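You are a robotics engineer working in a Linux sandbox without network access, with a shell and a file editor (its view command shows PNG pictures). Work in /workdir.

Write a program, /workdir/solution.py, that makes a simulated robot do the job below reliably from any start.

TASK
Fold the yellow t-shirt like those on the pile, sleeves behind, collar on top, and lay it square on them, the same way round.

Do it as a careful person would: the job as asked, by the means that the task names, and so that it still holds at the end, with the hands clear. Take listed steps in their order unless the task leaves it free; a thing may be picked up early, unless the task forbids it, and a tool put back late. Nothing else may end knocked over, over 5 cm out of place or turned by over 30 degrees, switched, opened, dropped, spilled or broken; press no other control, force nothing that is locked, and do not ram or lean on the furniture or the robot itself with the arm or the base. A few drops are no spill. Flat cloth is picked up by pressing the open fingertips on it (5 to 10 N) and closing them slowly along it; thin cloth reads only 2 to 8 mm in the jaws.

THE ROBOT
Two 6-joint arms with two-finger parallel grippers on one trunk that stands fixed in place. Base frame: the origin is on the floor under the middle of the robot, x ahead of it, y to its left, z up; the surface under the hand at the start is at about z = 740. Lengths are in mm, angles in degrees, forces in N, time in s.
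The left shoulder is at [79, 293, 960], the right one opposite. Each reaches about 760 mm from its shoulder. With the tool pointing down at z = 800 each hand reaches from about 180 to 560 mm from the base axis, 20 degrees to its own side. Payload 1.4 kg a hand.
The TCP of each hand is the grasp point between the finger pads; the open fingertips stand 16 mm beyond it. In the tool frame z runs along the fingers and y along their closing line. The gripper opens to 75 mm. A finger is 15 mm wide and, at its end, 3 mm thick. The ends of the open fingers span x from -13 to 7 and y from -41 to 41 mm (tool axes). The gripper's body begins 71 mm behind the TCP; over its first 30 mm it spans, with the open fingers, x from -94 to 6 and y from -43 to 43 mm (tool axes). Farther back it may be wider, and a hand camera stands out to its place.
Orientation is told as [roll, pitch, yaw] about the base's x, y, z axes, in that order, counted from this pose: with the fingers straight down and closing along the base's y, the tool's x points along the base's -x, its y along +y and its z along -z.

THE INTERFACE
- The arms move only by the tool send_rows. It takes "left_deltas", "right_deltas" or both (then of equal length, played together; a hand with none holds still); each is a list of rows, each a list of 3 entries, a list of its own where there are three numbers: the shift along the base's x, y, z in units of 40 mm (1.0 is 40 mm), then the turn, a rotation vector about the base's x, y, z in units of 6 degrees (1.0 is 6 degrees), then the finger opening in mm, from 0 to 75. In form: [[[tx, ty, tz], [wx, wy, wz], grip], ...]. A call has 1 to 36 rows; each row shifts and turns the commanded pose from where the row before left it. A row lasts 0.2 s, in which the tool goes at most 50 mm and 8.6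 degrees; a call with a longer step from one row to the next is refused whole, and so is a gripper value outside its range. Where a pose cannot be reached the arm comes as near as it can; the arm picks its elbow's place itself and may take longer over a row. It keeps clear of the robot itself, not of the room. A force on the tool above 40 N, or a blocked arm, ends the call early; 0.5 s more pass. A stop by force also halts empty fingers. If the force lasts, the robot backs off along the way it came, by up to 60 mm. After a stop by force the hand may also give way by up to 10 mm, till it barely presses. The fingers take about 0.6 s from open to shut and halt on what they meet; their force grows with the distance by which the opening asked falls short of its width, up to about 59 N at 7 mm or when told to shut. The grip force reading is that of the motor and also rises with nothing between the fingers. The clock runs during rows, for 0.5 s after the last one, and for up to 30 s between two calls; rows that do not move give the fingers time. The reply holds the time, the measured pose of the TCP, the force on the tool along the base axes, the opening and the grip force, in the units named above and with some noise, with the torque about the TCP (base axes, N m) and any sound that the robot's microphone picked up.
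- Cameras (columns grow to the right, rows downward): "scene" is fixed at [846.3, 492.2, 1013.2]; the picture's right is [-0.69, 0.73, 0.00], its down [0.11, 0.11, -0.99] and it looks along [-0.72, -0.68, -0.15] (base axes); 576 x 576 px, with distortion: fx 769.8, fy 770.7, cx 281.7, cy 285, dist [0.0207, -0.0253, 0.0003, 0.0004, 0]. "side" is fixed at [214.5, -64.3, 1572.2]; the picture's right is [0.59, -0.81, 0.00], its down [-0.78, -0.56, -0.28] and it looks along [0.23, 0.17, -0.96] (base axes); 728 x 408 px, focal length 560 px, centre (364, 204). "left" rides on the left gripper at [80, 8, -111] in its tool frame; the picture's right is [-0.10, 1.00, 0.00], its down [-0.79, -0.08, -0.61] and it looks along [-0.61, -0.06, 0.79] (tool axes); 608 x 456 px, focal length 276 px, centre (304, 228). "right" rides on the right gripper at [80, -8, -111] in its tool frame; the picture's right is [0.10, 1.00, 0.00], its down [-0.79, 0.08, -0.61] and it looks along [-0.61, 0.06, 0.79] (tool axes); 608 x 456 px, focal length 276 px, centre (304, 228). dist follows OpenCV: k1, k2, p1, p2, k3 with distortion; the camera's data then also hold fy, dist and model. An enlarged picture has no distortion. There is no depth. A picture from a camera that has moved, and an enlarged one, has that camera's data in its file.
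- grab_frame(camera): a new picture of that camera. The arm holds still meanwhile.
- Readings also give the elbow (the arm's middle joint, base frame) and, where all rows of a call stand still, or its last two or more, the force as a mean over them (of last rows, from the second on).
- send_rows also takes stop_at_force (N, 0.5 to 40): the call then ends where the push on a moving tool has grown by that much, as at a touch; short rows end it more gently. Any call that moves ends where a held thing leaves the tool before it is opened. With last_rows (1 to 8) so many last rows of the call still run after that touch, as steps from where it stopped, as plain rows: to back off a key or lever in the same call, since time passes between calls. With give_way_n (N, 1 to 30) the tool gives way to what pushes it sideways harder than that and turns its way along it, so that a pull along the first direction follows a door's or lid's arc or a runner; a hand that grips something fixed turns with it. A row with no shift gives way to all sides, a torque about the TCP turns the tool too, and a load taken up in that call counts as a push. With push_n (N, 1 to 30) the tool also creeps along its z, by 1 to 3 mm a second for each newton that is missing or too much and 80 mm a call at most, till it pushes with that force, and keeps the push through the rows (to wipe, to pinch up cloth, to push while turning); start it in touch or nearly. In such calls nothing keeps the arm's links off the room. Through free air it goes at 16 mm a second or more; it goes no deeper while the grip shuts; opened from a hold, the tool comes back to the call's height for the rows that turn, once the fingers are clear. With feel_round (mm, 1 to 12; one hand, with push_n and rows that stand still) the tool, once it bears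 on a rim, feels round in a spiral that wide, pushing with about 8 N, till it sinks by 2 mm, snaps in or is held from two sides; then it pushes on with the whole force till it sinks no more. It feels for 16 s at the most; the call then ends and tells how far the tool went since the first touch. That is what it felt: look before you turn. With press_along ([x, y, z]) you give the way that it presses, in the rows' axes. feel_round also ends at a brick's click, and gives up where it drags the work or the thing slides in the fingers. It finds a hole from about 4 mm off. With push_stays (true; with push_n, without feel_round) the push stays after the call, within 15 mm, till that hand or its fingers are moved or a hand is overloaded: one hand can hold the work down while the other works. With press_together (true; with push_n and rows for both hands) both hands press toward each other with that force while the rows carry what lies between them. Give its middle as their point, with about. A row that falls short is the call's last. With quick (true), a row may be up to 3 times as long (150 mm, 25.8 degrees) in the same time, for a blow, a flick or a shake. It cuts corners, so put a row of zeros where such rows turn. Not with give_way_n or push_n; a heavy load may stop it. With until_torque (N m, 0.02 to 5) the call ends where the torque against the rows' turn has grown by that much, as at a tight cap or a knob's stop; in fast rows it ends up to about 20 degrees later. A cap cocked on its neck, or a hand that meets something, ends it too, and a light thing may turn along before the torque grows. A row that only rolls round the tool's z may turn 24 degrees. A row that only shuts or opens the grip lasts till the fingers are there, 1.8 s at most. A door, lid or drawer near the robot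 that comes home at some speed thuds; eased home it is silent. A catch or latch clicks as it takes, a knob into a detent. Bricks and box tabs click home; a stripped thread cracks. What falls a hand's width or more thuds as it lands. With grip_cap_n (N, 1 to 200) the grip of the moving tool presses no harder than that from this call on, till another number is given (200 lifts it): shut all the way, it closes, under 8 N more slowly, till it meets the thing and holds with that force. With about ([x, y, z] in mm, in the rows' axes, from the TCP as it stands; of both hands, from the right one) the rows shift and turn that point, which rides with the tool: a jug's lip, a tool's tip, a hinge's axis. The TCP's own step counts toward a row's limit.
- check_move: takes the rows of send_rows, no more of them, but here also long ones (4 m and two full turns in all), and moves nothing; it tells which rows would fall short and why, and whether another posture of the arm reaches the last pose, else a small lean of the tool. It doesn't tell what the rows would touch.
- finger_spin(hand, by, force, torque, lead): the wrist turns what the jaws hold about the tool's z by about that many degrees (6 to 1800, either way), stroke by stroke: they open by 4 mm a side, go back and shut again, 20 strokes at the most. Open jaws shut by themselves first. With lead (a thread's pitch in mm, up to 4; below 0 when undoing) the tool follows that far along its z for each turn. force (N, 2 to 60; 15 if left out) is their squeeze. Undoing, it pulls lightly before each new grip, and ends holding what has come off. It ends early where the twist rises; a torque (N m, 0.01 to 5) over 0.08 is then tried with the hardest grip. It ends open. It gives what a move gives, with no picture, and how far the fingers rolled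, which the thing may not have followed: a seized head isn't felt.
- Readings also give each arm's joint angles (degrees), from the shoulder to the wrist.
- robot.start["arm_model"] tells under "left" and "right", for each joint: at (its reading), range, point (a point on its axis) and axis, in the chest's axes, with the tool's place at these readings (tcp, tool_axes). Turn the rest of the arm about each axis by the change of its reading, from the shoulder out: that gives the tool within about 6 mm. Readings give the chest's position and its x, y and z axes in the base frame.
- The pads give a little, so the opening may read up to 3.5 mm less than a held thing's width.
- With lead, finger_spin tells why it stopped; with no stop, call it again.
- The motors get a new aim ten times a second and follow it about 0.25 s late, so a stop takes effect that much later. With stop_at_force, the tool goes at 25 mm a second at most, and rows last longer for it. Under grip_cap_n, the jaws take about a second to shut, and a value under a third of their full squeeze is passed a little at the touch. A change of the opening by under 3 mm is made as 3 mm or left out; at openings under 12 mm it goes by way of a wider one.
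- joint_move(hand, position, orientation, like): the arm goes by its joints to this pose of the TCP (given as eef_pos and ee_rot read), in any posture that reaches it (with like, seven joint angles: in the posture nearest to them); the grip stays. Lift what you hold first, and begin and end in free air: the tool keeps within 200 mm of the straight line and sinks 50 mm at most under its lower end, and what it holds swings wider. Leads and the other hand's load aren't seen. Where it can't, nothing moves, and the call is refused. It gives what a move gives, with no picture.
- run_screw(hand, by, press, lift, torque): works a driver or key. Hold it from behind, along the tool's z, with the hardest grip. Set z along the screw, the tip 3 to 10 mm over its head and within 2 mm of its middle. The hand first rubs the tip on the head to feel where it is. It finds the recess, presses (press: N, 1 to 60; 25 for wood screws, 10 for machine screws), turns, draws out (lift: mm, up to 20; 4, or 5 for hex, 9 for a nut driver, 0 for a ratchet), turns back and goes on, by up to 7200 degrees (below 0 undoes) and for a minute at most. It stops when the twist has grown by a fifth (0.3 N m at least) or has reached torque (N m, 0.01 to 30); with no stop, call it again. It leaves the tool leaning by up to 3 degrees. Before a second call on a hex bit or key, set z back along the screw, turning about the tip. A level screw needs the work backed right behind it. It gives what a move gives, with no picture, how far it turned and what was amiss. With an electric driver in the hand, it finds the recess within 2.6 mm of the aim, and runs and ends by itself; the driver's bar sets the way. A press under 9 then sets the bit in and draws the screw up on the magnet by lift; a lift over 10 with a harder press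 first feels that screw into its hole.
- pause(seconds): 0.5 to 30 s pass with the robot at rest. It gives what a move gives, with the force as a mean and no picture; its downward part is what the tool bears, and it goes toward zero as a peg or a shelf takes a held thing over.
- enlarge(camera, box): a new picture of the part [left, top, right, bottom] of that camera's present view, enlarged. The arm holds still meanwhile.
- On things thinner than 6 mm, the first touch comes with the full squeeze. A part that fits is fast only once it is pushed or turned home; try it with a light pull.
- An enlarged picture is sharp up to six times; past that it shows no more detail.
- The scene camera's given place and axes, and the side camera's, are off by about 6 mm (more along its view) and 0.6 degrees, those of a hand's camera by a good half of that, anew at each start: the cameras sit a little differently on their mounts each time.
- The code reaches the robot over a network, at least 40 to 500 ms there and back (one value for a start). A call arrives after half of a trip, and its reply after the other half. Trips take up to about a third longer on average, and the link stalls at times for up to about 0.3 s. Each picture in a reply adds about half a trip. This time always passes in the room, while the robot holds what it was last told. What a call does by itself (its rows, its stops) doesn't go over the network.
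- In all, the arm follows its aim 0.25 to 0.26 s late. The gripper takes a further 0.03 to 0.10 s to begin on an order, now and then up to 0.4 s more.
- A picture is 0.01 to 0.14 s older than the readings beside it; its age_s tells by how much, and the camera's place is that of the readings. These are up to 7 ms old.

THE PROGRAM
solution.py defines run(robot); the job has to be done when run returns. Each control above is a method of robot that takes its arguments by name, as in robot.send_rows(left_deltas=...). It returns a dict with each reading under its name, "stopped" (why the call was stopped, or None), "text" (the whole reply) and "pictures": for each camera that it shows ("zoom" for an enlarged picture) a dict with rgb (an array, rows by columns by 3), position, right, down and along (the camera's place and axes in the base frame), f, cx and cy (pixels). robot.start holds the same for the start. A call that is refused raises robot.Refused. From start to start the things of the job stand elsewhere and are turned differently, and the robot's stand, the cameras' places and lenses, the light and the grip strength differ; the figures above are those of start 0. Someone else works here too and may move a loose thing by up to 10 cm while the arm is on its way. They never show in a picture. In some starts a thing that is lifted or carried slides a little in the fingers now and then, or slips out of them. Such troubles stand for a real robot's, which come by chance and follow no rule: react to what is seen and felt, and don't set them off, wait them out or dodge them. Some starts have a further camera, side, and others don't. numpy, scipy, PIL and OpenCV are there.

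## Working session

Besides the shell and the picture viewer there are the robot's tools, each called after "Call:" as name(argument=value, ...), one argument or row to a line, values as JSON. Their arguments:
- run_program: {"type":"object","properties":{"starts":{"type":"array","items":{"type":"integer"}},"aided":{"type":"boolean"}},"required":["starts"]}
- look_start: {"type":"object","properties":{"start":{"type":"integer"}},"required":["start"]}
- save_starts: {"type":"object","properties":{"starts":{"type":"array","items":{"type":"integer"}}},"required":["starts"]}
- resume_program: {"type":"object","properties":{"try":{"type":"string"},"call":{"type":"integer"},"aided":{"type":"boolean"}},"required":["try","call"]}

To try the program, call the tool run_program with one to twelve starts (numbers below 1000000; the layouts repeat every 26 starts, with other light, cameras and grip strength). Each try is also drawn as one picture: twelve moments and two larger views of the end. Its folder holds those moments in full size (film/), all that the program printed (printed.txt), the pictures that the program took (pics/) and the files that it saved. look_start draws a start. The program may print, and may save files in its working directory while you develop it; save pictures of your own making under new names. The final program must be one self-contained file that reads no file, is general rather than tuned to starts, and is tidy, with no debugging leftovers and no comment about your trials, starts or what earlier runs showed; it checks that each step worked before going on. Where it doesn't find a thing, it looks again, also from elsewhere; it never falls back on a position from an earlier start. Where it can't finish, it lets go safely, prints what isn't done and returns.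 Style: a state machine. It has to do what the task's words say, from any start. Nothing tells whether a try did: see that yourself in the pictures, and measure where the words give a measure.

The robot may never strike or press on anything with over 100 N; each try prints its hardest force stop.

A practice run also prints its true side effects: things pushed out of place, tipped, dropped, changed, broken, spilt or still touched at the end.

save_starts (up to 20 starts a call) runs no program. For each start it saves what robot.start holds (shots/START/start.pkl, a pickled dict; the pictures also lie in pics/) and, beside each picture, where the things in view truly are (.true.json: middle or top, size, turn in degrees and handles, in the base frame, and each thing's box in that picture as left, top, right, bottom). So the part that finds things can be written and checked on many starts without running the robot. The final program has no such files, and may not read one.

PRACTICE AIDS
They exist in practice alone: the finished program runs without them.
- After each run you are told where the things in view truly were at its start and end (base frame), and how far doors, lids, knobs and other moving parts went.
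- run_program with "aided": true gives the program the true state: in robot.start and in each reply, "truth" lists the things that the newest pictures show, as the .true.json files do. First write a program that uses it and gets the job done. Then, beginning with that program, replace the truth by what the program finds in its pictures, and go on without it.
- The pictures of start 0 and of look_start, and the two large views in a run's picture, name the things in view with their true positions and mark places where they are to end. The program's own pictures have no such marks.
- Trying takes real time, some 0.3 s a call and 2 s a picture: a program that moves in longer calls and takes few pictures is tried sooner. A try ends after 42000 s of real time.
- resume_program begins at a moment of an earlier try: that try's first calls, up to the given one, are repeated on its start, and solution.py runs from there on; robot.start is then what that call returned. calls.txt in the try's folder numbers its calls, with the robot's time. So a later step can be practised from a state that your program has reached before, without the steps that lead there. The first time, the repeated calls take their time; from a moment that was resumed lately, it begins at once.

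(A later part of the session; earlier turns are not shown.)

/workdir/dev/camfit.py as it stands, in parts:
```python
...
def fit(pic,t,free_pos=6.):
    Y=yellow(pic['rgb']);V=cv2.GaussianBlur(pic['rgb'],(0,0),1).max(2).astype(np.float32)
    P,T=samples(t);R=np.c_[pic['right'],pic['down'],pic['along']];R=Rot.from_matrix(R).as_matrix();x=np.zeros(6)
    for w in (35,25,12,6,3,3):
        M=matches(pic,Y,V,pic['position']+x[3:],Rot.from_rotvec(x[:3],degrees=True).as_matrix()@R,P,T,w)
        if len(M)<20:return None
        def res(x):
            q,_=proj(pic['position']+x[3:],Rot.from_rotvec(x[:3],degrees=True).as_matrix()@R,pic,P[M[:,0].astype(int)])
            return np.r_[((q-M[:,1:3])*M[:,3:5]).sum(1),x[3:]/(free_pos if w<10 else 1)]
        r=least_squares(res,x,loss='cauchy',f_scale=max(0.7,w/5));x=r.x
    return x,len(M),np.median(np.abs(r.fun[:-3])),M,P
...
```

```bash
mkdir -p /workdir/src; cd /workdir/src; cat > a_motion.py <<'E'
"""Fold a t-shirt that lies face down and lay it square on the pile beside it."""
import cv2
import numpy as np
from scipy.optimize import least_squares
from scipy.spatial.transform import Rotation

TABLE = 740.0                                   # height of the work surface
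UP = np.array([0.0, 0.0, 1.0])
TOOL_DOWN = np.diag([-1.0, 1.0, -1.0])
TIP = np.array([-3.0, 0.0, 16.0])               # between the fingertips, tool axes
JOINTS = [0, 1, 3, 4, 5, 6]                     # the readings that are real joints
STICTION = np.array([0.35, 1.1, 1.0, 1.1, 0.4, 0.7])     # degrees a joint trails its aim
SOFTNESS = np.array([0.72, 0.72, 0.72, 5.7, 5.7, 5.7])   # degrees per N m


class Trouble(Exception):
    """A step could not be carried out as planned."""


# ---------------------------------------------------------------- geometry

def turn(axis, degrees):
    """Rotation matrix about a unit axis."""
    x, y, z = axis
    c, s = np.cos(np.radians(degrees)), np.sin(np.radians(degrees))
    k = 1 - c
    return np.array([[c + x * x * k, x * y * k - z * s, x * z * k + y * s],
                     [y * x * k + z * s, c + y * y * k, y * z * k - x * s],
                     [z * x * k - y * s, z * y * k + x * s, c + z * z * k]])


def rotvec(matrix):
    return Rotation.from_matrix(matrix).as_rotvec(degrees=True)


def from_rotvec(vector):
    angle = np.linalg.norm(vector)
    return turn(vector / angle, angle) if angle > 1e-9 else np.eye(3)


def attitude(roll=0.0, pitch=0.0, yaw=0.0):
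    """Tool axes for the robot's own roll, pitch and yaw."""
    return turn(UP, yaw) @ turn((0, 1, 0), pitch) @ turn((1, 0, 0), roll) @ TOOL_DOWN


def heading(degrees):
    return np.array([np.cos(np.radians(degrees)), np.sin(np.radians(degrees)), 0.0])


def bearing(vector):
    return float(np.degrees(np.arctan2(vector[1], vector[0])))


def wrap(degrees):
    return (degrees + 180.0) % 360.0 - 180.0


def ease(count):
    """Fractions of a motion that starts and ends softly, without the leading zero."""
    t = np.arange(1, count + 1) / count
    return 0.4 * t + 0.6 * (3 - 2 * t) * t * t


class Frame:
    """A place on the table: u runs along the heading, v to its left."""

    def __init__(self, x, y, angle):
        self.origin = np.array([x, y, 0.0])
        self.angle = float(angle)
        self.u, self.v = heading(angle), heading(angle + 90)

    def point(self, u, v, z=TABLE):
        return self.origin + np.multiply.outer(u, self.u) + np.multiply.outer(v, self.v) + z * UP

    def local(self, points):
        offset = np.asarray(points)[..., :2] - self.origin[:2]
        return np.stack([offset @ self.u[:2], offset @ self.v[:2]], -1)


class Pose:
    """Fingertip place, tool axes, finger opening and downward press of one hand."""

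    def __init__(self, tip, axes, grip, press=0.0):
        self.tip, self.axes, self.grip, self.press = np.array(tip, float), axes, grip, press

    def but(self, shift=0.0, **changes):
        fields = dict(tip=self.tip + shift, axes=self.axes, grip=self.grip, press=self.press)
        return Pose(**{**fields, **changes})

    def toward(self, other, t):
        axes = from_rotvec(t * rotvec(other.axes @ self.axes.T)) @ self.axes
        return Pose(self.tip + t * (other.tip - self.tip), axes,
                    self.grip + t * (other.grip - self.grip),
                    self.press + t * (other.press - self.press))


# ---------------------------------------------------------------- the arms

class Arm:
    """Kinematics, calibration and command state of one arm."""

    def __init__(self, name, start):
        model, chest = start["arm_model"][name], np.array(start["chest position"])
        self.name, self.side = name, 1 if name == "left" else -1
        self.zero = np.array(model["at"])[JOINTS]
        self.limits = np.array(model["range"])[JOINTS]
        self.points = np.array(model["point"])[JOINTS] + chest
        axes = np.array(model["axis"])[JOINTS]
        self.axes = axes / np.linalg.norm(axes, axis=1)[:, None]
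        self.tcp = np.array(model["tcp"]) + chest
        self.tool = Rotation.from_matrix(np.array(model["tool_axes"]).T).as_matrix()
        self.errors = np.zeros(15)      # joint zeros, camera turn and shift, base shift
        self.read(start)
        self.aim = self.q.copy()        # the joint angles that the robot is commanded to
        self.trim = np.zeros(6)
        self.goal = self.pose()
        self.in_step = True

    def read(self, reply):
        self.q = np.array(reply[self.name + "_joint angles"])[JOINTS]
        self.gap = reply[self.name + "_finger_gap"]
        self.force = np.array(reply[self.name + "_ft_force"])

    def chain(self, q):
        """TCP, tool axes, and every joint's point and axis at these joint angles."""
        rot, shift, points, axes = np.eye(3), np.zeros(3), [], []
        for point, axis, angle in zip(self.points, self.axes, q - self.zero):
            points.append(rot @ point + shift)
            axes.append(rot @ axis)
            step = turn(axis, angle)
            shift = shift + rot @ (point - step @ point)
            rot = rot @ step
        return rot @ self.tcp + shift, rot @ self.tool, np.array(points), np.array(axes)

    def true_chain(self, q, errors=None):
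        errors = self.errors if errors is None else errors
        tcp, tool, points, axes = self.chain(q + errors[:6])
        return tcp + errors[12:], tool, points + errors[12:], axes

    def pose(self):
        tcp, tool, _, _ = self.true_chain(self.q)
        return Pose(tcp + tool @ TIP, tool, self.gap)

    def solve(self, pose, seed=None, margin=3.5):
        """Joint readings that put the hand at the pose, or None."""
        q = np.array(self.q if seed is None else seed)
        target = pose.tip - pose.axes @ TIP
        low, high = self.limits[:, 0] + margin, self.limits[:, 1] - margin
        low[2] = 20 + margin                    # the elbow is never stretched straight
        for _ in range(40):
            tcp, tool, points, axes = self.true_chain(q)
            miss = np.r_[target - tcp, 200 * np.radians(rotvec(pose.axes @ tool.T))]
            if np.linalg.norm(miss) < 0.3:
                return q
            jacobian = np.c_[np.cross(axes, tcp - points), 200 * axes].T
            step = np.degrees(jacobian.T @ np.linalg.solve(jacobian @ jacobian.T + 100 * np.eye(6), miss))
            moved = np.clip(q + step * min(1.0, 25 / np.abs(step).max()), low, high)
            if np.abs(moved - q).max() < 0.01:
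                break
            q = moved
        return None

    def lean(self, tip, yaw=0.0, roll=0.0, least=0):
        """The most upright tool axes with which the tip is reached, leaning about the closing line."""
        for pitch in range(least, 56, 2):
            axes = attitude(roll, -pitch, yaw)
            if self.solve(Pose(tip, axes, 0), self.zero, margin=7) is not None:
                return axes
        raise Trouble(f"the {self.name} hand does not reach {np.round(tip)}")

    def aims(self, poses):
        """Joint commands for the poses, with a lead for friction and for the press."""
        q, commands = self.q, []
        drag = np.clip((self.aim - self.q) / STICTION, -1, 1)
        for pose in poses:
            ahead = self.solve(pose, q)
            if ahead is None:
                raise Trouble(f"the {self.name} hand does not reach {np.round(pose.tip)}")
            drag = np.clip(drag + (ahead - q) / 0.25, -1, 1)
            q = ahead
            _, _, points, axes = self.true_chain(q)
            torque = np.cross(axes, pose.tip - points) @ (-pose.press * UP) / 1000
            command = q + STICTION * drag + SOFTNESS * torque + self.trim
            commands.append(np.clip(command, self.limits[:, 0] + 1.5, self.limits[:, 1] - 1.5))
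        return commands

    def rows(self, commands, grips):
        """Rows for send_rows, and for each the share that it uses of the longest step allowed."""
        tcp, tool, _, _ = self.chain(self.aim)
        rows, shares = [], []
        for command, grip in zip(commands, grips):
            next_tcp, next_tool, _, _ = self.chain(command)
            shift, spin = next_tcp - tcp, rotvec(next_tool @ tool.T)
            rows.append([(shift / 40).tolist(), (spin / 6).tolist(), float(np.clip(grip, 0, 75))])
            shares.append(max(np.linalg.norm(shift) / 48, np.linalg.norm(spin) / 8.3))
            tcp, tool = next_tcp, next_tool
        return rows, shares


class Rig:
    """Moves both arms along poses given in true coordinates."""

    def __init__(self, robot):
        self.robot = robot
        self.left, self.right = Arm("left", robot.start), Arm("right", robot.start)
        self.arms = (self.left, self.right)

    def other(self, arm):
        return self.right if arm is self.left else self.left

    def take(self, reply):
        for arm in self.arms:
            arm.read(reply)

    def plan(self, paths):
        """Rows for paths played together; a step that is too long is split."""
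        count = max(len(path) for path in paths.values())
        paths = {arm: path + [path[-1]] * (count - len(path)) for arm, path in paths.items()}
        aims = {arm: arm.aims(path) for arm, path in paths.items()}
        shares = [arm.rows(aims[arm], [0] * count)[1] for arm in paths]
        parts = np.ceil(np.max(shares, 0) * 1.02 + 1e-6).astype(int)
        plans = {}
        for arm, path in paths.items():
            commands, grips = [], []
            for before, after, pose, n in zip([arm.aim] + aims[arm], aims[arm], path, parts):
                commands += [before + (after - before) * k / n for k in range(1, n + 1)]
                grips += [pose.grip] * n
            plans[arm] = commands, arm.rows(commands, grips)[0]
        return plans

    def follow(self, paths, **options):
        """Play one list of poses per arm. Raises Trouble where the robot stops or falls short."""
        plans = self.plan(paths)
        count = len(next(iter(plans.values()))[0])
        for first in range(0, count, 36):
            last = min(first + 36, count)
            deltas = {arm.name + "_deltas": rows[first:last] for arm, (_, rows) in plans.items()}
            reply = self.robot.send_rows(**deltas, **options)
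            self.take(reply)
            short = [f"{key}: {reply[key]}" for key in reply if "out of reach" in key]
            if reply["stopped"] or short:
                for arm in paths:
                    arm.aim, arm.trim, arm.in_step = arm.q.copy(), np.zeros(6), False
                    arm.goal = arm.pose().but(grip=paths[arm][0].grip)
                raise Trouble(str(reply["stopped"] or short[0]))
            for arm, (commands, _) in plans.items():
                arm.aim = commands[last - 1]
        for arm, path in paths.items():
            arm.goal = path[-1]

    @staticmethod
    def line(legs, speed=30.0, spin=6.0):
        """Straight paths of equal length, for {arm: (from, to)}; speeds are per row."""
        count = 1
        for start, end in legs.values():
            count = max(count, np.linalg.norm(end.tip - start.tip) / speed,
                        np.linalg.norm(rotvec(end.axes @ start.axes.T)) / spin)
        return {arm: [start.toward(end, t).but(grip=end.grip) for t in ease(int(np.ceil(count)))]
                for arm, (start, end) in legs.items()}

    def route(self, *stations, speed=30.0, spin=6.0):
        """Paths through stations, each a dict of poses by arm."""
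        at = {arm: arm.goal for station in stations for arm in station}
        paths = {arm: [] for arm in at}
        for station in stations:
            legs = {arm: (at[arm], station.get(arm, at[arm])) for arm in at}
            for arm, part in self.line(legs, speed, spin).items():
                paths[arm] += part
            at.update(station)
        return paths

    def go(self, *stations, speed=30.0, spin=6.0):
        self.follow(self.route(*stations, speed=speed, spin=spin))

    def settle(self, arms, tolerance=2.0, tries=2):
        """Take out what friction has left between the hands and their goals."""
        for attempt in range(tries):
            off = [arm for arm in arms if np.linalg.norm(arm.pose().tip - arm.goal.tip) > tolerance]
            if not off:
                break
            for arm in off:
                if attempt:
                    arm.trim = np.clip(arm.trim + 0.8 * (arm.solve(arm.goal) - arm.q), -1.5, 1.5)
            self.follow({arm: [arm.goal] * 2 for arm in off})
        for arm in arms:
            arm.trim = np.zeros(6)
E
cat > b_vision.py <<'E'


# ---------------------------------------------------------------- seeing

CLOTH = TABLE + 3                               # height of the flat shirt's outline
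# Half of a t-shirt's outline as (along from the hem, across from the middle): hem corner,
# armpit, lower and upper end of the sleeve, shoulder, collar. It is fitted to what is seen.
PATTERN = np.array([(0, 166.5), (262, 167), (246.5, 204.5), (341, 264), (405.5, 152), (441, 62)])
HAND_MASK = np.array([(304, 178), (326, 188), (345, 235), (404, 290), (412, 322), (492, 332), (500, 456),
                      (108, 456), (116, 332), (196, 322), (204, 290), (263, 235), (282, 188)])
ERROR_SPREAD = np.array([1.5, 1.5, 1.5, 3, 3, 3] + [0.4] * 3 + [3] * 3 + [6] * 3)


def yellowness(rgb):
    image = cv2.GaussianBlur(rgb, (0, 0), 0.8).astype(np.float32)
    return (np.minimum(image[..., 0], 1.25 * image[..., 1]) - image[..., 2]) / (image.max(2) + 25)


def sample(image, pixels, outside=0.0):
    pixels = np.asarray(pixels, np.float32) - 0.5
    return cv2.remap(image, pixels[..., 0], pixels[..., 1], cv2.INTER_LINEAR, borderValue=outside)


class View:
    """A picture from a hand's camera, with its place corrected by the arm's calibration."""

    def __init__(self, rig, arm, picture):
        self.arm, self.q, self.rgb = arm, arm.q.copy(), picture["rgb"]
        self.focal, self.centre = picture["f"], np.array([picture["cx"], picture["cy"]])
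        tcp, tool, _, _ = arm.chain(self.q)
        self.mount_place = tool.T @ (np.array(picture["position"]) - tcp)
        self.mount_axes = tool.T @ np.array([picture["right"], picture["down"], picture["along"]]).T
        self.yellow = yellowness(self.rgb)
        self.locate()
        self.clear = self.unhidden(rig.other(arm))

    def placed(self, errors):
        tcp, tool, _, _ = self.arm.true_chain(self.q, errors)
        return tcp + tool @ (self.mount_place + errors[9:12]), tool @ from_rotvec(errors[6:9]) @ self.mount_axes

    def locate(self):
        self.place, self.axes = self.placed(self.arm.errors)

    def project(self, points, placed=None):
        place, axes = placed or (self.place, self.axes)
        local = (points - place) @ axes
        return self.centre + self.focal * local[..., :2] / np.maximum(local[..., 2:], 1.0)

    def rays(self, pixels):
        flat = (np.asarray(pixels, float) - self.centre) / self.focal
        return np.concatenate([flat, np.ones_like(flat[..., :1])], -1) @ self.axes.T

    def ground(self, pixels, z):
        rays = self.rays(pixels)
        return self.place + rays * (z - self.place[2]) / np.minimum(rays[..., 2:], -1e-3)

    def unhidden(self, other):
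        """1 where neither the camera's own shut hand nor the other arm is in the way."""
        clear = np.ones(self.yellow.shape, np.uint8)
        cv2.fillPoly(clear, [HAND_MASK], 0)
        tcp, tool, joints, _ = other.true_chain(other.q)
        limbs = [(tcp + tool @ TIP, tcp + tool @ (-40, 0, -80), 22, 72), (tcp + tool @ (-40, 0, -80), joints[3], 72, 65),
                 (joints[5], tcp + tool @ (85, 0, -111), 25, 30), (joints[3], joints[2], 50, 55)]
        for start, end, first, last in limbs:
            for t in np.linspace(0, 1, 9):
                point = start + t * (end - start)
                depth = (point - self.place) @ self.axes[:, 2]
                if depth > 70:
                    radius = (first + t * (last - first)) * self.focal * np.linalg.norm(point - self.place) / depth ** 2
                    cv2.circle(clear, tuple(self.project(point).astype(int).tolist()), int(radius), 0, -1)
        return clear.astype(np.float32)

    def edges(self, points, normals, reach):
        """Where the cloth ends near the points, along their outward normals.

        Gives the indices of the points with a clear edge, the edges' pixels and their normals."""
        pixels = self.project(points)
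        along = self.project(points + np.cross(UP, normals)) - pixels
        along /= np.linalg.norm(along, axis=1)[:, None] + 1e-9
        across = np.c_[-along[:, 1], along[:, 0]]
        scale = ((self.project(points + normals) - pixels) * across).sum(1)
        across *= np.sign(scale)[:, None]
        width = np.clip(np.abs(scale) * reach, 2, 60)
        steps = np.arange(-int(width.max()) - 3, int(width.max()) + 3.1, 0.5)
        lines = pixels[:, None] + across[:, None] * steps[None, :, None]
        yellow, clear = sample(self.yellow, lines), sample(self.clear, lines)
        drop = (yellow[:, :-12] - yellow[:, 12:]) * (np.minimum(clear[:, :-12], clear[:, 12:]) > 0.99)
        drop *= np.abs(steps[6:-6]) <= width[:, None]
        best = drop.argmax(1)
        found = np.flatnonzero((drop.max(1) > 0.22) & ((points - self.place) @ self.axes[:, 2] > 30))
        offsets = []
        for i in found:
            ramp = yellow[i, best[i]:best[i] + 13]
            middle = (ramp[0] + ramp[-1]) / 2
            k = np.argmax(ramp < middle)
            offsets.append(steps[best[i] + k - 1] + 0.5 * (ramp[k - 1] - middle) / (ramp[k - 1] - ramp[k]))
        return found, pixels[found] + across[found] * np.array(offsets)[:, None], across[found]


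class Plan:
    """The views merged into one picture of a level plane, seen from above."""
    CELL, X0, Y0, SHAPE = 2.5, 80.0, -820.0, (340, 580)

    def __init__(self, views, z=CLOTH):
        rows, columns = np.indices(self.SHAPE)
        self.points = np.stack([self.X0 + rows * self.CELL, self.Y0 + columns * self.CELL, np.full(self.SHAPE, z)], -1)
        total, cloth = np.zeros(self.SHAPE), np.zeros(self.SHAPE)
        for view in views:
            pixels, offset = view.project(self.points), self.points - view.place
            weight = sample(view.clear, pixels) * (offset @ view.axes[:, 2] > 30)
            weight = weight * (offset[..., 2] ** 2 / (offset ** 2).sum(-1)) ** 2
            total += weight
            cloth += weight * np.clip((sample(view.yellow, pixels) - 0.2) / 0.2, 0, 1)
        self.seen = total > 0.01
        self.cloth = cloth / np.maximum(total, 1e-6) * self.seen

    def cells(self, points):
        return (points[..., 1::-1] - (self.Y0, self.X0)) / self.CELL


def outline(pattern):
    """The closed outline of a shirt, in its own (u, v)."""
    return np.r_[pattern, pattern[::-1] * (1, -1)]


def outline_samples(pattern):
    """Points along the shirt's straight edges and their outward normals, in (u, v)."""
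    def edges(corners):
        return list(zip(corners, np.roll(corners, -1, 0)))
    points, normals = [], []
    for (a, b), (nominal_a, nominal_b) in zip(edges(outline(pattern)), edges(outline(PATTERN))):
        length = np.linalg.norm(nominal_b - nominal_a)
        if min(nominal_a[0], nominal_b[0]) < PATTERN[-1, 0]:
            t = np.arange(7, length - 6, 7) / length
            points.append(a + t[:, None] * (b - a))
            normals.append(np.tile((b - a)[::-1] * (-1, 1) / np.linalg.norm(b - a), (len(t), 1)))
    return np.concatenate(points), np.concatenate(normals)


def match_pattern(plan):
    """The frame in which a flat shirt best covers the cloth seen, and how well (1 is exact)."""
    signed = cv2.resize(((2 * plan.cloth - 1) * plan.seen).astype(np.float32), None, fx=0.5, fy=0.5,
                        interpolation=cv2.INTER_AREA)
    cell, half, best = 2 * plan.CELL, 80, (-np.inf, None)
    for angle in range(-180, 180, 4):
        corners = Frame(0, 0, angle).point(*(outline(PATTERN) - (220, 0)).T)
        body = np.zeros((2 * half + 1, 2 * half + 1), np.uint8)
        cv2.fillPoly(body, [np.round(corners[:, 1::-1] / cell + half).astype(np.int32)], 1)
        kernel = 2.0 * body - cv2.dilate(body, np.ones((13, 13), np.uint8))
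        score = cv2.filter2D(signed, -1, kernel.astype(np.float32), borderType=cv2.BORDER_CONSTANT)
        row, column = np.unravel_index(score.argmax(), score.shape)
        if score[row, column] / np.abs(kernel).sum() > best[0]:
            middle = np.array([plan.X0 + row * cell, plan.Y0 + column * cell]) - 220 * heading(angle)[:2]
            best = score[row, column] / np.abs(kernel).sum(), Frame(*middle, angle)
    return best[1], best[0]


def fit_shirt(views, frame, pattern, calibrate):
    """Fit the flat shirt's frame to the views; with calibrate, also its pattern and the arms' errors.

    Gives the frame, the pattern and the share of the outline that was found where it should be."""
    arms = list(dict.fromkeys(view.arm for view in views)) if calibrate else []
    state = np.r_[frame.origin[:2], frame.angle, np.zeros(11 * calibrate), *[arm.errors for arm in arms]]
    spread = np.r_[np.full(11 * calibrate, 1.5), np.tile(ERROR_SPREAD, len(arms))]

    def unpack(state):
        shape = PATTERN + np.r_[0, state[3:14]].reshape(-1, 2) if calibrate else pattern
        errors = {arm: state[14 + 15 * k:29 + 15 * k] for k, arm in enumerate(arms)}
        return Frame(*state[:3]), shape, errors

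    def misses(state, matches):
        frame, shape, errors = unpack(state)
        points = frame.point(*outline_samples(shape)[0].T, CLOTH)
        parts = [((view.project(points[found], view.placed(errors[view.arm]) if calibrate else None) - pixels)
                  * across).sum(1) for view, (found, pixels, across) in zip(views, matches)]
        return np.concatenate(parts)

    for reach in (50, 35, 20, 10, 6) if calibrate else (25, 12, 6):
        frame, shape, _ = unpack(state)
        points, normals = outline_samples(shape)
        matches = [view.edges(frame.point(*points.T, CLOTH), frame.point(*normals.T, 0) - frame.origin, reach)
                   for view in views]
        if sum(len(found) for found, _, _ in matches) < 40:
            return frame, shape, 0.0
        for _ in range(2):
            miss = misses(state, matches)
            jacobian = np.array([(misses(state + 0.01 * unit, matches) - miss) / 0.01 for unit in np.eye(len(state))]).T
            weight = 0.25 / (1 + (miss / (0.25 * reach)) ** 2)
            prior = np.r_[np.full(3, 1e-6), spread ** -2.0]
            state = state - np.linalg.solve(jacobian.T @ (jacobian * weight[:, None]) + np.diag(prior),
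                                            jacobian.T @ (weight * miss) + prior * np.r_[0, 0, 0, state[3:]])
        for arm, errors in unpack(state)[2].items():
            arm.errors = errors
        for view in views:
            view.locate()
    frame, shape, _ = unpack(state)
    agreeing = np.concatenate([found for found, _, _ in matches])[np.abs(misses(state, matches)) < 3]
    return frame, shape, len(set(agreeing.tolist())) / len(points)
E
cd /workdir/dev; cat > lib.py <<'E'
import glob,pickle,sys,os
src=''.join(open(f).read() for f in sorted(glob.glob('/workdir/src/[a-y]_*.py')))
exec(compile(src,'src','exec'))
class FakeRobot:
    def __init__(s,st): s.start=st
def truth_frame(t):
    c=np.array(t['own_corners']);h=(c[0]+c[1])/2
    return Frame(h[0],h[1],bearing(np.array(t['neck'])-h))
np.set_printoptions(linewidth=200,formatter={'float':lambda v:'%6.1f'%v})
E
cat > t_cal.py <<'E'
from lib import *
import time
for d in sorted(glob.glob('/workdir/runs/007_*')):
    L=pickle.load(open(d+'/log.pkl','rb'));t=truth_frame(L['start']['truth'][0])
    rig=Rig(FakeRobot(L['start']));V=[]
    for e in L['log']:
        rig.take(e['r']);V.append(View(rig,getattr(rig,e['cam']),e['pic']))
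    t0=time.time();use=V[:4]+V[-8:-6]+V[-2:]
    plan=Plan(use);f,s=match_pattern(plan);t1=time.time()
    f2,shape,sh=fit_shirt(use,f,PATTERN,True)
    print(d[-8:],len(V),'score %.2f %.2f'%(s,sh),f.origin-t.origin,f.angle-t.angle,'->',f2.origin-t.origin,'%.2f'%(f2.angle-t.angle),'time %.1f %.1f'%(t1-t0,time.time()-t1))
    print('   ',(shape-PATTERN).ravel());print('   ',rig.left.errors);print('   ',rig.right.errors)
    o=[]
    for v in V:
        v.locate();f3,_,_=fit_shirt([v],f2,shape,False);o.append(np.linalg.norm(f3.point(200,0)-f2.point(200,0)))
    print('   single views',np.array(o))
cv2.imwrite('v.jpg',np.r_[plan.cloth*200+plan.seen*50,Plan(use).cloth*200+plan.seen*50])
E
python3 t_cal.py
```

```text
7_start1 22 score 0.92 1.00 [  -4.5    9.7    0.0] 0.16836054960964209 -> [  -5.3   -0.9    0.0] -1.03 time 0.4 0.6
    [   0.0    0.8    0.4    0.8    0.5   -0.1    0.0    0.1   -0.2    0.5    0.2    0.1]
    [   0.3   -0.1    2.0   -3.3   -1.7   -2.6   -0.0   -0.3    0.2   -0.7   -3.6    0.4   -1.0    1.2    1.0]
    [  -0.3   -1.2    1.2    1.1   -0.2    3.6    0.0   -0.2    0.2    3.0   -2.8    1.5    1.0   -1.2   -4.6]
   single views [   0.6    0.3    0.2    0.5    2.5    2.1    0.0    0.0    8.1    9.2    0.0    0.0    0.0    0.0    0.0    0.0    1.5    7.1    3.1    5.3    0.7    0.6]
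_start13 22 score 0.88 1.00 [  18.6   -6.9    0.0] 0.8215051395012782 -> [ -22.7    2.5    0.0] 0.00 time 0.4 0.6
    [   0.0    0.5    1.1    0.6    1.2    0.0    0.6    0.1    0.2    0.6    0.4    0.2]
    [   0.9   -0.6    2.3    2.2    1.7   -0.5   -0.2   -0.4    0.0   -0.1   -0.4   -0.7   -0.5   -0.2   -1.5]
    [   0.5   -1.0    0.8    3.1   -1.7   -1.4   -0.0   -0.2   -0.1    3.9    0.7    2.0    0.5    0.2   -4.9]
   single views [   0.2    0.5    0.2    0.6    0.0    0.0    0.0    0.0    0.0    0.0    0.0    1.7    1.1    5.6    0.0    0.0    2.6    8.1    1.7    5.2    0.7    0.9]
_start20 24 score 0.90 1.00 [  -4.0   -8.5    0.0] -2.0454084888872277 -> [  -2.6    3.6    0.0] 1.26 time 0.4 0.5
    [   0.0   -0.1    0.5    0.1    0.5   -0.1    0.6   -0.3   -0.2    0.4   -0.2   -0.1]
    [  -0.3   -0.2    0.5    1.4    2.8   -0.4    0.2   -0.2   -0.0   -0.0    1.6    1.4    1.8   -3.1   -3.4]
    [   0.9    0.0   -0.5   -1.7   -1.2   -3.0    0.5   -0.3    0.1   -0.2   -4.0    1.6   -1.8    3.1   -3.5]
   single views [   0.1    0.4    0.5    0.2    2.3    3.3    0.0    4.4    0.0    0.0    8.7    3.3    1.0    0.2    0.0    0.0    0.0    0.0    4.6    2.9    2.2    2.0    0.5    0.4]
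_start23 22 score 0.91 1.00 [  -6.5    0.3    0.0] 2.879464511502678 -> [  -0.5   -0.9    0.0] -0.39 time 0.4 0.5
    [   0.0    0.8    0.4    0.5    0.2    0.1    0.8    0.3    0.2    0.8    0.1    0.0]
    [   0.5    0.3    0.8   -2.9    0.4   -2.4   -0.2   -0.6    0.0    3.5    1.0   -3.9   -1.2   -2.2    3.8]
    [  -0.3    0.4   -0.9    0.9    0.7   -0.1    0.4   -0.3   -0.0    4.4    0.1   -1.6    1.2    2.2   -1.7]
   single views [   0.3    0.2    0.8    0.1    0.0    3.0    0.0    0.0    2.9    1.0   10.0    2.0    4.5    0.8    0.0    0.0    7.8    2.5    1.2    2.3    0.8    0.7]
_start24 22 score 0.87 1.00 [   1.0   -2.8    0.0] -1.7433822946807327 -> [  -3.7    0.7    0.0] 0.96 time 0.4 0.5
    [   0.0    0.6    1.2    0.6    1.0    0.5    1.1    0.5    0.6    0.8    0.3    0.1]
    [  -1.1    0.2    0.1    1.3   -1.3    0.2   -0.1   -0.6   -0.0    7.9    0.5   -3.0    3.2   -0.6   -2.2]
    [   1.0   -0.1    0.4   -2.4    0.0   -1.6    0.4   -0.7    0.1    7.2   -2.6   -3.7   -3.2    0.6    1.5]
   single views [   0.2    0.5    0.4    0.8    1.7    0.0    0.0    0.0    4.9    3.6    2.8    0.0    0.5    3.2    0.3    0.0    1.7    3.6    0.6    3.4    1.3    0.8]
7_start3 24 score 0.91 1.00 [   1.0  -18.0    0.0] 4.752690662665133 -> [  -2.0    2.4    0.0] -0.75 time 0.4 0.5
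    [   0.0   -0.2    0.6    0.2    0.5   -0.4    0.9   -0.3    0.1    0.5    0.6    0.2]
    [   0.2    0.1    0.1   -1.1    0.6   -1.4    0.0   -0.4   -0.0   -2.0    0.7   -0.3   -2.0   -2.1   -3.6]
    [  -1.1    0.5    0.6    1.3   -1.2    1.7    0.0   -0.4    0.0   -1.2   -0.1   -0.6    2.0    2.1   -1.7]
   single views [   1.7    0.3    0.2    0.1    3.1    3.0    0.0    0.0    0.0    0.0    5.7    0.0    4.8    2.2    0.0    0.0    0.0    0.0    2.0    3.5    0.4    1.8    0.4    0.4]
7_start7 24 score 0.90 1.00 [   3.6    2.1    0.0] -1.9944420643772878 -> [  -1.8   -1.2    0.0] -0.29 time 0.4 0.5
    [   0.0   -0.2    0.5   -0.6    0.8   -1.0    1.1   -1.3    0.3    0.5    0.0    0.0]
    [   0.1    1.5   -0.6    0.6    0.8    1.3   -0.1   -0.2   -0.1    3.9    3.2   -4.8   -0.4   -2.8    3.8]
    [  -0.2    1.1   -0.3    0.3    0.5   -2.3    0.1   -0.6   -0.0    2.2   -0.9   -2.7    0.4    2.8    1.7]
   single views [   0.3    0.1    0.3    0.3    3.4    3.2    4.4    0.0    0.0    0.0    2.6   11.8    7.1    2.1    5.0    1.9    0.0    0.0    6.6    4.2    1.4    1.8    0.5    0.5]
7_start8 22 score 0.85 1.00 [  11.5  -25.5    0.0] 4.50143665536201 -> [  -9.0    3.3    0.0] 0.03 time 0.4 0.6
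    [   0.0    1.5    0.9    1.0    0.7    0.4    0.4    0.5   -0.2    0.4    0.1    0.1]
    [   1.1   -1.3    0.6    0.3    1.7   -1.2   -0.1   -0.0    0.1    3.0   -1.3    1.7   -1.7    5.8   -8.3]
    [   0.0    0.8    0.7    0.8   -2.5   -0.1    0.1   -0.5   -0.0    3.3    0.8   -5.2    1.7   -5.8    7.5]
   single views [   0.3    0.4    0.5    0.5    0.0    3.6    0.0    0.0    9.8    7.3    1.3    5.5    0.0    3.4    0.0    0.5    9.4    2.8    1.5    2.9    0.8    0.9][ WARN:0@11.673] global loadsave.cpp:1063 imwrite_ Unsupported depth image for selected encoder is fallbacked to CV_8U.
```

```bash
cd /workdir; ls; ls src dev runs; cat src/a_motion.py
```

```text
dev
pics
runs
shots
solution.py
src
start0
dev:
__pycache__
camfit.py
fric.py
gf.pkl
globfit.py
kin.py
lib.py
m_right.jpg
m_scene.jpg
m_side.jpg
mont.py
show.py
stiff.py
survey.py
t_cal.py
tpl.py
tplfit.py
v.jpg

runs:
002_start1
004_start0
005_start0
005_start26
005_start30
005_start4
005_start52
005_start78
006_start0
007_start1
007_start13
007_start20
007_start23
007_start24
007_start3
007_start7
007_start8

src:
a_motion.py
b_vision.py
"""Fold a t-shirt that lies face down and lay it square on the pile beside it."""
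import cv2
import numpy as np
from scipy.optimize import least_squares
from scipy.spatial.transform import Rotation

TABLE = 740.0                                   # height of the work surface
UP = np.array([0.0, 0.0, 1.0])
TOOL_DOWN = np.diag([-1.0, 1.0, -1.0])
TIP = np.array([-3.0, 0.0, 16.0])               # between the fingertips, tool axes
JOINTS = [0, 1, 3, 4, 5, 6]                     # the readings that are real joints
STICTION = np.array([0.35, 1.1, 1.0, 1.1, 0.4, 0.7])     # degrees a joint trails its aim
SOFTNESS = np.array([0.72, 0.72, 0.72, 5.7, 5.7, 5.7])   # degrees per N m


class Trouble(Exception):
    """A step could not be carried out as planned."""


# ---------------------------------------------------------------- geometry

def turn(axis, degrees):
    """Rotation matrix about a unit axis."""
    x, y, z = axis
    c, s = np.cos(np.radians(degrees)), np.sin(np.radians(degrees))
    k = 1 - c
    return np.array([[c + x * x * k, x * y * k - z * s, x * z * k + y * s],
                     [y * x * k + z * s, c + y * y * k, y * z * k - x * s],
                     [z * x * k - y * s, z * y * k + x * s, c + z * z * k]])


def rotvec(matrix):
    return Rotation.from_matrix(matrix).as_rotvec(degrees=True)


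def from_rotvec(vector):
    angle = np.linalg.norm(vector)
    return turn(vector / angle, angle) if angle > 1e-9 else np.eye(3)


def attitude(roll=0.0, pitch=0.0, yaw=0.0):
    """Tool axes for the robot's own roll, pitch and yaw."""
    return turn(UP, yaw) @ turn((0, 1, 0), pitch) @ turn((1, 0, 0), roll) @ TOOL_DOWN


def heading(degrees):
    return np.array([np.cos(np.radians(degrees)), np.sin(np.radians(degrees)), 0.0])


def bearing(vector):
    return float(np.degrees(np.arctan2(vector[1], vector[0])))


def wrap(degrees):
    return (degrees + 180.0) % 360.0 - 180.0


def ease(count):
    """Fractions of a motion that starts and ends softly, without the leading zero."""
    t = np.arange(1, count + 1) / count
    return 0.4 * t + 0.6 * (3 - 2 * t) * t * t


class Frame:
    """A place on the table: u runs along the heading, v to its left."""

    def __init__(self, x, y, angle):
        self.origin = np.array([x, y, 0.0])
        self.angle = float(angle)
        self.u, self.v = heading(angle), heading(angle + 90)

    def point(self, u, v, z=TABLE):
        return self.origin + np.multiply.outer(u, self.u) + np.multiply.outer(v, self.v) + z * UP

    def local(self, points):
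        offset = np.asarray(points)[..., :2] - self.origin[:2]
        return np.stack([offset @ self.u[:2], offset @ self.v[:2]], -1)


class Pose:
    """Fingertip place, tool axes, finger opening and downward press of one hand."""

    def __init__(self, tip, axes, grip, press=0.0):
        self.tip, self.axes, self.grip, self.press = np.array(tip, float), axes, grip, press

    def but(self, shift=0.0, **changes):
        fields = dict(tip=self.tip + shift, axes=self.axes, grip=self.grip, press=self.press)
        return Pose(**{**fields, **changes})

    def toward(self, other, t):
        axes = from_rotvec(t * rotvec(other.axes @ self.axes.T)) @ self.axes
        return Pose(self.tip + t * (other.tip - self.tip), axes,
                    self.grip + t * (other.grip - self.grip),
                    self.press + t * (other.press - self.press))


# ---------------------------------------------------------------- the arms

class Arm:
    """Kinematics, calibration and command state of one arm."""

    def __init__(self, name, start):
        model, chest = start["arm_model"][name], np.array(start["chest position"])
        self.name, self.side = name, 1 if name == "left" else -1
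        self.zero = np.array(model["at"])[JOINTS]
        self.limits = np.array(model["range"])[JOINTS]
        self.points = np.array(model["point"])[JOINTS] + chest
        axes = np.array(model["axis"])[JOINTS]
        self.axes = axes / np.linalg.norm(axes, axis=1)[:, None]
        self.tcp = np.array(model["tcp"]) + chest
        self.tool = Rotation.from_matrix(np.array(model["tool_axes"]).T).as_matrix()
        self.errors = np.zeros(15)      # joint zeros, camera turn and shift, base shift
        self.read(start)
        self.aim = self.q.copy()        # the joint angles that the robot is commanded to
        self.trim = np.zeros(6)
        self.goal = self.pose()
        self.in_step = True

    def read(self, reply):
        self.q = np.array(reply[self.name + "_joint angles"])[JOINTS]
        self.gap = reply[self.name + "_finger_gap"]
        self.force = np.array(reply[self.name + "_ft_force"])

    def chain(self, q):
        """TCP, tool axes, and every joint's point and axis at these joint angles."""
        rot, shift, points, axes = np.eye(3), np.zeros(3), [], []
        for point, axis, angle in zip(self.points, self.axes, q - self.zero):
            points.append(rot @ point + shift)
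            axes.append(rot @ axis)
            step = turn(axis, angle)
            shift = shift + rot @ (point - step @ point)
            rot = rot @ step
        return rot @ self.tcp + shift, rot @ self.tool, np.array(points), np.array(axes)

    def true_chain(self, q, errors=None):
        errors = self.errors if errors is None else errors
        tcp, tool, points, axes = self.chain(q + errors[:6])
        return tcp + errors[12:], tool, points + errors[12:], axes

    def pose(self):
        tcp, tool, _, _ = self.true_chain(self.q)
        return Pose(tcp + tool @ TIP, tool, self.gap)

    def solve(self, pose, seed=None, margin=3.5):
        """Joint readings that put the hand at the pose, or None."""
        q = np.array(self.q if seed is None else seed)
        target = pose.tip - pose.axes @ TIP
        low, high = self.limits[:, 0] + margin, self.limits[:, 1] - margin
        low[2] = 20 + margin                    # the elbow is never stretched straight
        for _ in range(40):
            tcp, tool, points, axes = self.true_chain(q)
            miss = np.r_[target - tcp, 200 * np.radians(rotvec(pose.axes @ tool.T))]
            if np.linalg.norm(miss) < 0.3:
                return q
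            jacobian = np.c_[np.cross(axes, tcp - points), 200 * axes].T
            step = np.degrees(jacobian.T @ np.linalg.solve(jacobian @ jacobian.T + 100 * np.eye(6), miss))
            moved = np.clip(q + step * min(1.0, 25 / np.abs(step).max()), low, high)
            if np.abs(moved - q).max() < 0.01:
                break
            q = moved
        return None

    def lean(self, tip, yaw=0.0, roll=0.0, least=0):
        """The most upright tool axes with which the tip is reached, leaning about the closing line."""
        for pitch in range(least, 56, 2):
            axes = attitude(roll, -pitch, yaw)
            if self.solve(Pose(tip, axes, 0), self.zero, margin=7) is not None:
                return axes
        raise Trouble(f"the {self.name} hand does not reach {np.round(tip)}")

    def aims(self, poses):
        """Joint commands for the poses, with a lead for friction and for the press."""
        q, commands = self.q, []
        drag = np.clip((self.aim - self.q) / STICTION, -1, 1)
        for pose in poses:
            ahead = self.solve(pose, q)
            if ahead is None:
                raise Trouble(f"the {self.name} hand does not reach {np.round(pose.tip)}")
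            drag = np.clip(drag + (ahead - q) / 0.25, -1, 1)
            q = ahead
            _, _, points, axes = self.true_chain(q)
            torque = np.cross(axes, pose.tip - points) @ (-pose.press * UP) / 1000
            command = q + STICTION * drag + SOFTNESS * torque + self.trim
            commands.append(np.clip(command, self.limits[:, 0] + 1.5, self.limits[:, 1] - 1.5))
        return commands

    def rows(self, commands, grips):
        """Rows for send_rows, and for each the share that it uses of the longest step allowed."""
        tcp, tool, _, _ = self.chain(self.aim)
        rows, shares = [], []
        for command, grip in zip(commands, grips):
            next_tcp, next_tool, _, _ = self.chain(command)
            shift, spin = next_tcp - tcp, rotvec(next_tool @ tool.T)
            rows.append([(shift / 40).tolist(), (spin / 6).tolist(), float(np.clip(grip, 0, 75))])
            shares.append(max(np.linalg.norm(shift) / 48, np.linalg.norm(spin) / 8.3))
            tcp, tool = next_tcp, next_tool
        return rows, shares


class Rig:
    """Moves both arms along poses given in true coordinates."""

    def __init__(self, robot):
        self.robot = robot
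        self.left, self.right = Arm("left", robot.start), Arm("right", robot.start)
        self.arms = (self.left, self.right)

    def other(self, arm):
        return self.right if arm is self.left else self.left

    def take(self, reply):
        for arm in self.arms:
            arm.read(reply)

    def plan(self, paths):
        """Rows for paths played together; a step that is too long is split."""
        count = max(len(path) for path in paths.values())
        paths = {arm: path + [path[-1]] * (count - len(path)) for arm, path in paths.items()}
        aims = {arm: arm.aims(path) for arm, path in paths.items()}
        shares = [arm.rows(aims[arm], [0] * count)[1] for arm in paths]
        parts = np.ceil(np.max(shares, 0) * 1.02 + 1e-6).astype(int)
        plans = {}
        for arm, path in paths.items():
            commands, grips = [], []
            for before, after, pose, n in zip([arm.aim] + aims[arm], aims[arm], path, parts):
                commands += [before + (after - before) * k / n for k in range(1, n + 1)]
                grips += [pose.grip] * n
            plans[arm] = commands, arm.rows(commands, grips)[0]
        return plans

    def follow(self, paths, **options):
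        """Play one list of poses per arm. Raises Trouble where the robot stops or falls short."""
        plans = self.plan(paths)
        count = len(next(iter(plans.values()))[0])
        for first in range(0, count, 36):
            last = min(first + 36, count)
            deltas = {arm.name + "_deltas": rows[first:last] for arm, (_, rows) in plans.items()}
            reply = self.robot.send_rows(**deltas, **options)
            self.take(reply)
            short = [f"{key}: {reply[key]}" for key in reply if "out of reach" in key]
            if reply["stopped"] or short:
                for arm in paths:
                    arm.aim, arm.trim, arm.in_step = arm.q.copy(), np.zeros(6), False
                    arm.goal = arm.pose().but(grip=paths[arm][0].grip)
                raise Trouble(str(reply["stopped"] or short[0]))
            for arm, (commands, _) in plans.items():
                arm.aim = commands[last - 1]
        for arm, path in paths.items():
            arm.goal = path[-1]

    @staticmethod
    def line(legs, speed=30.0, spin=6.0):
        """Straight paths of equal length, for {arm: (from, to)}; speeds are per row."""
        count = 1
        for start, end in legs.values():
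            count = max(count, np.linalg.norm(end.tip - start.tip) / speed,
                        np.linalg.norm(rotvec(end.axes @ start.axes.T)) / spin)
        return {arm: [start.toward(end, t).but(grip=end.grip) for t in ease(int(np.ceil(count)))]
                for arm, (start, end) in legs.items()}

    def route(self, *stations, speed=30.0, spin=6.0):
        """Paths through stations, each a dict of poses by arm."""
        at = {arm: arm.goal for station in stations for arm in station}
        paths = {arm: [] for arm in at}
        for station in stations:
            legs = {arm: (at[arm], station.get(arm, at[arm])) for arm in at}
            for arm, part in self.line(legs, speed, spin).items():
                paths[arm] += part
            at.update(station)
        return paths

    def go(self, *stations, speed=30.0, spin=6.0):
        self.follow(self.route(*stations, speed=speed, spin=spin))

    def settle(self, arms, tolerance=2.0, tries=2):
        """Take out what friction has left between the hands and their goals."""
        for attempt in range(tries):
            off = [arm for arm in arms if np.linalg.norm(arm.pose().tip - arm.goal.tip) > tolerance]
            if not off:
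                break
            for arm in off:
                if attempt:
                    arm.trim = np.clip(arm.trim + 0.8 * (arm.solve(arm.goal) - arm.q), -1.5, 1.5)
            self.follow({arm: [arm.goal] * 2 for arm in off})
        for arm in arms:
            arm.trim = np.zeros(6)
```

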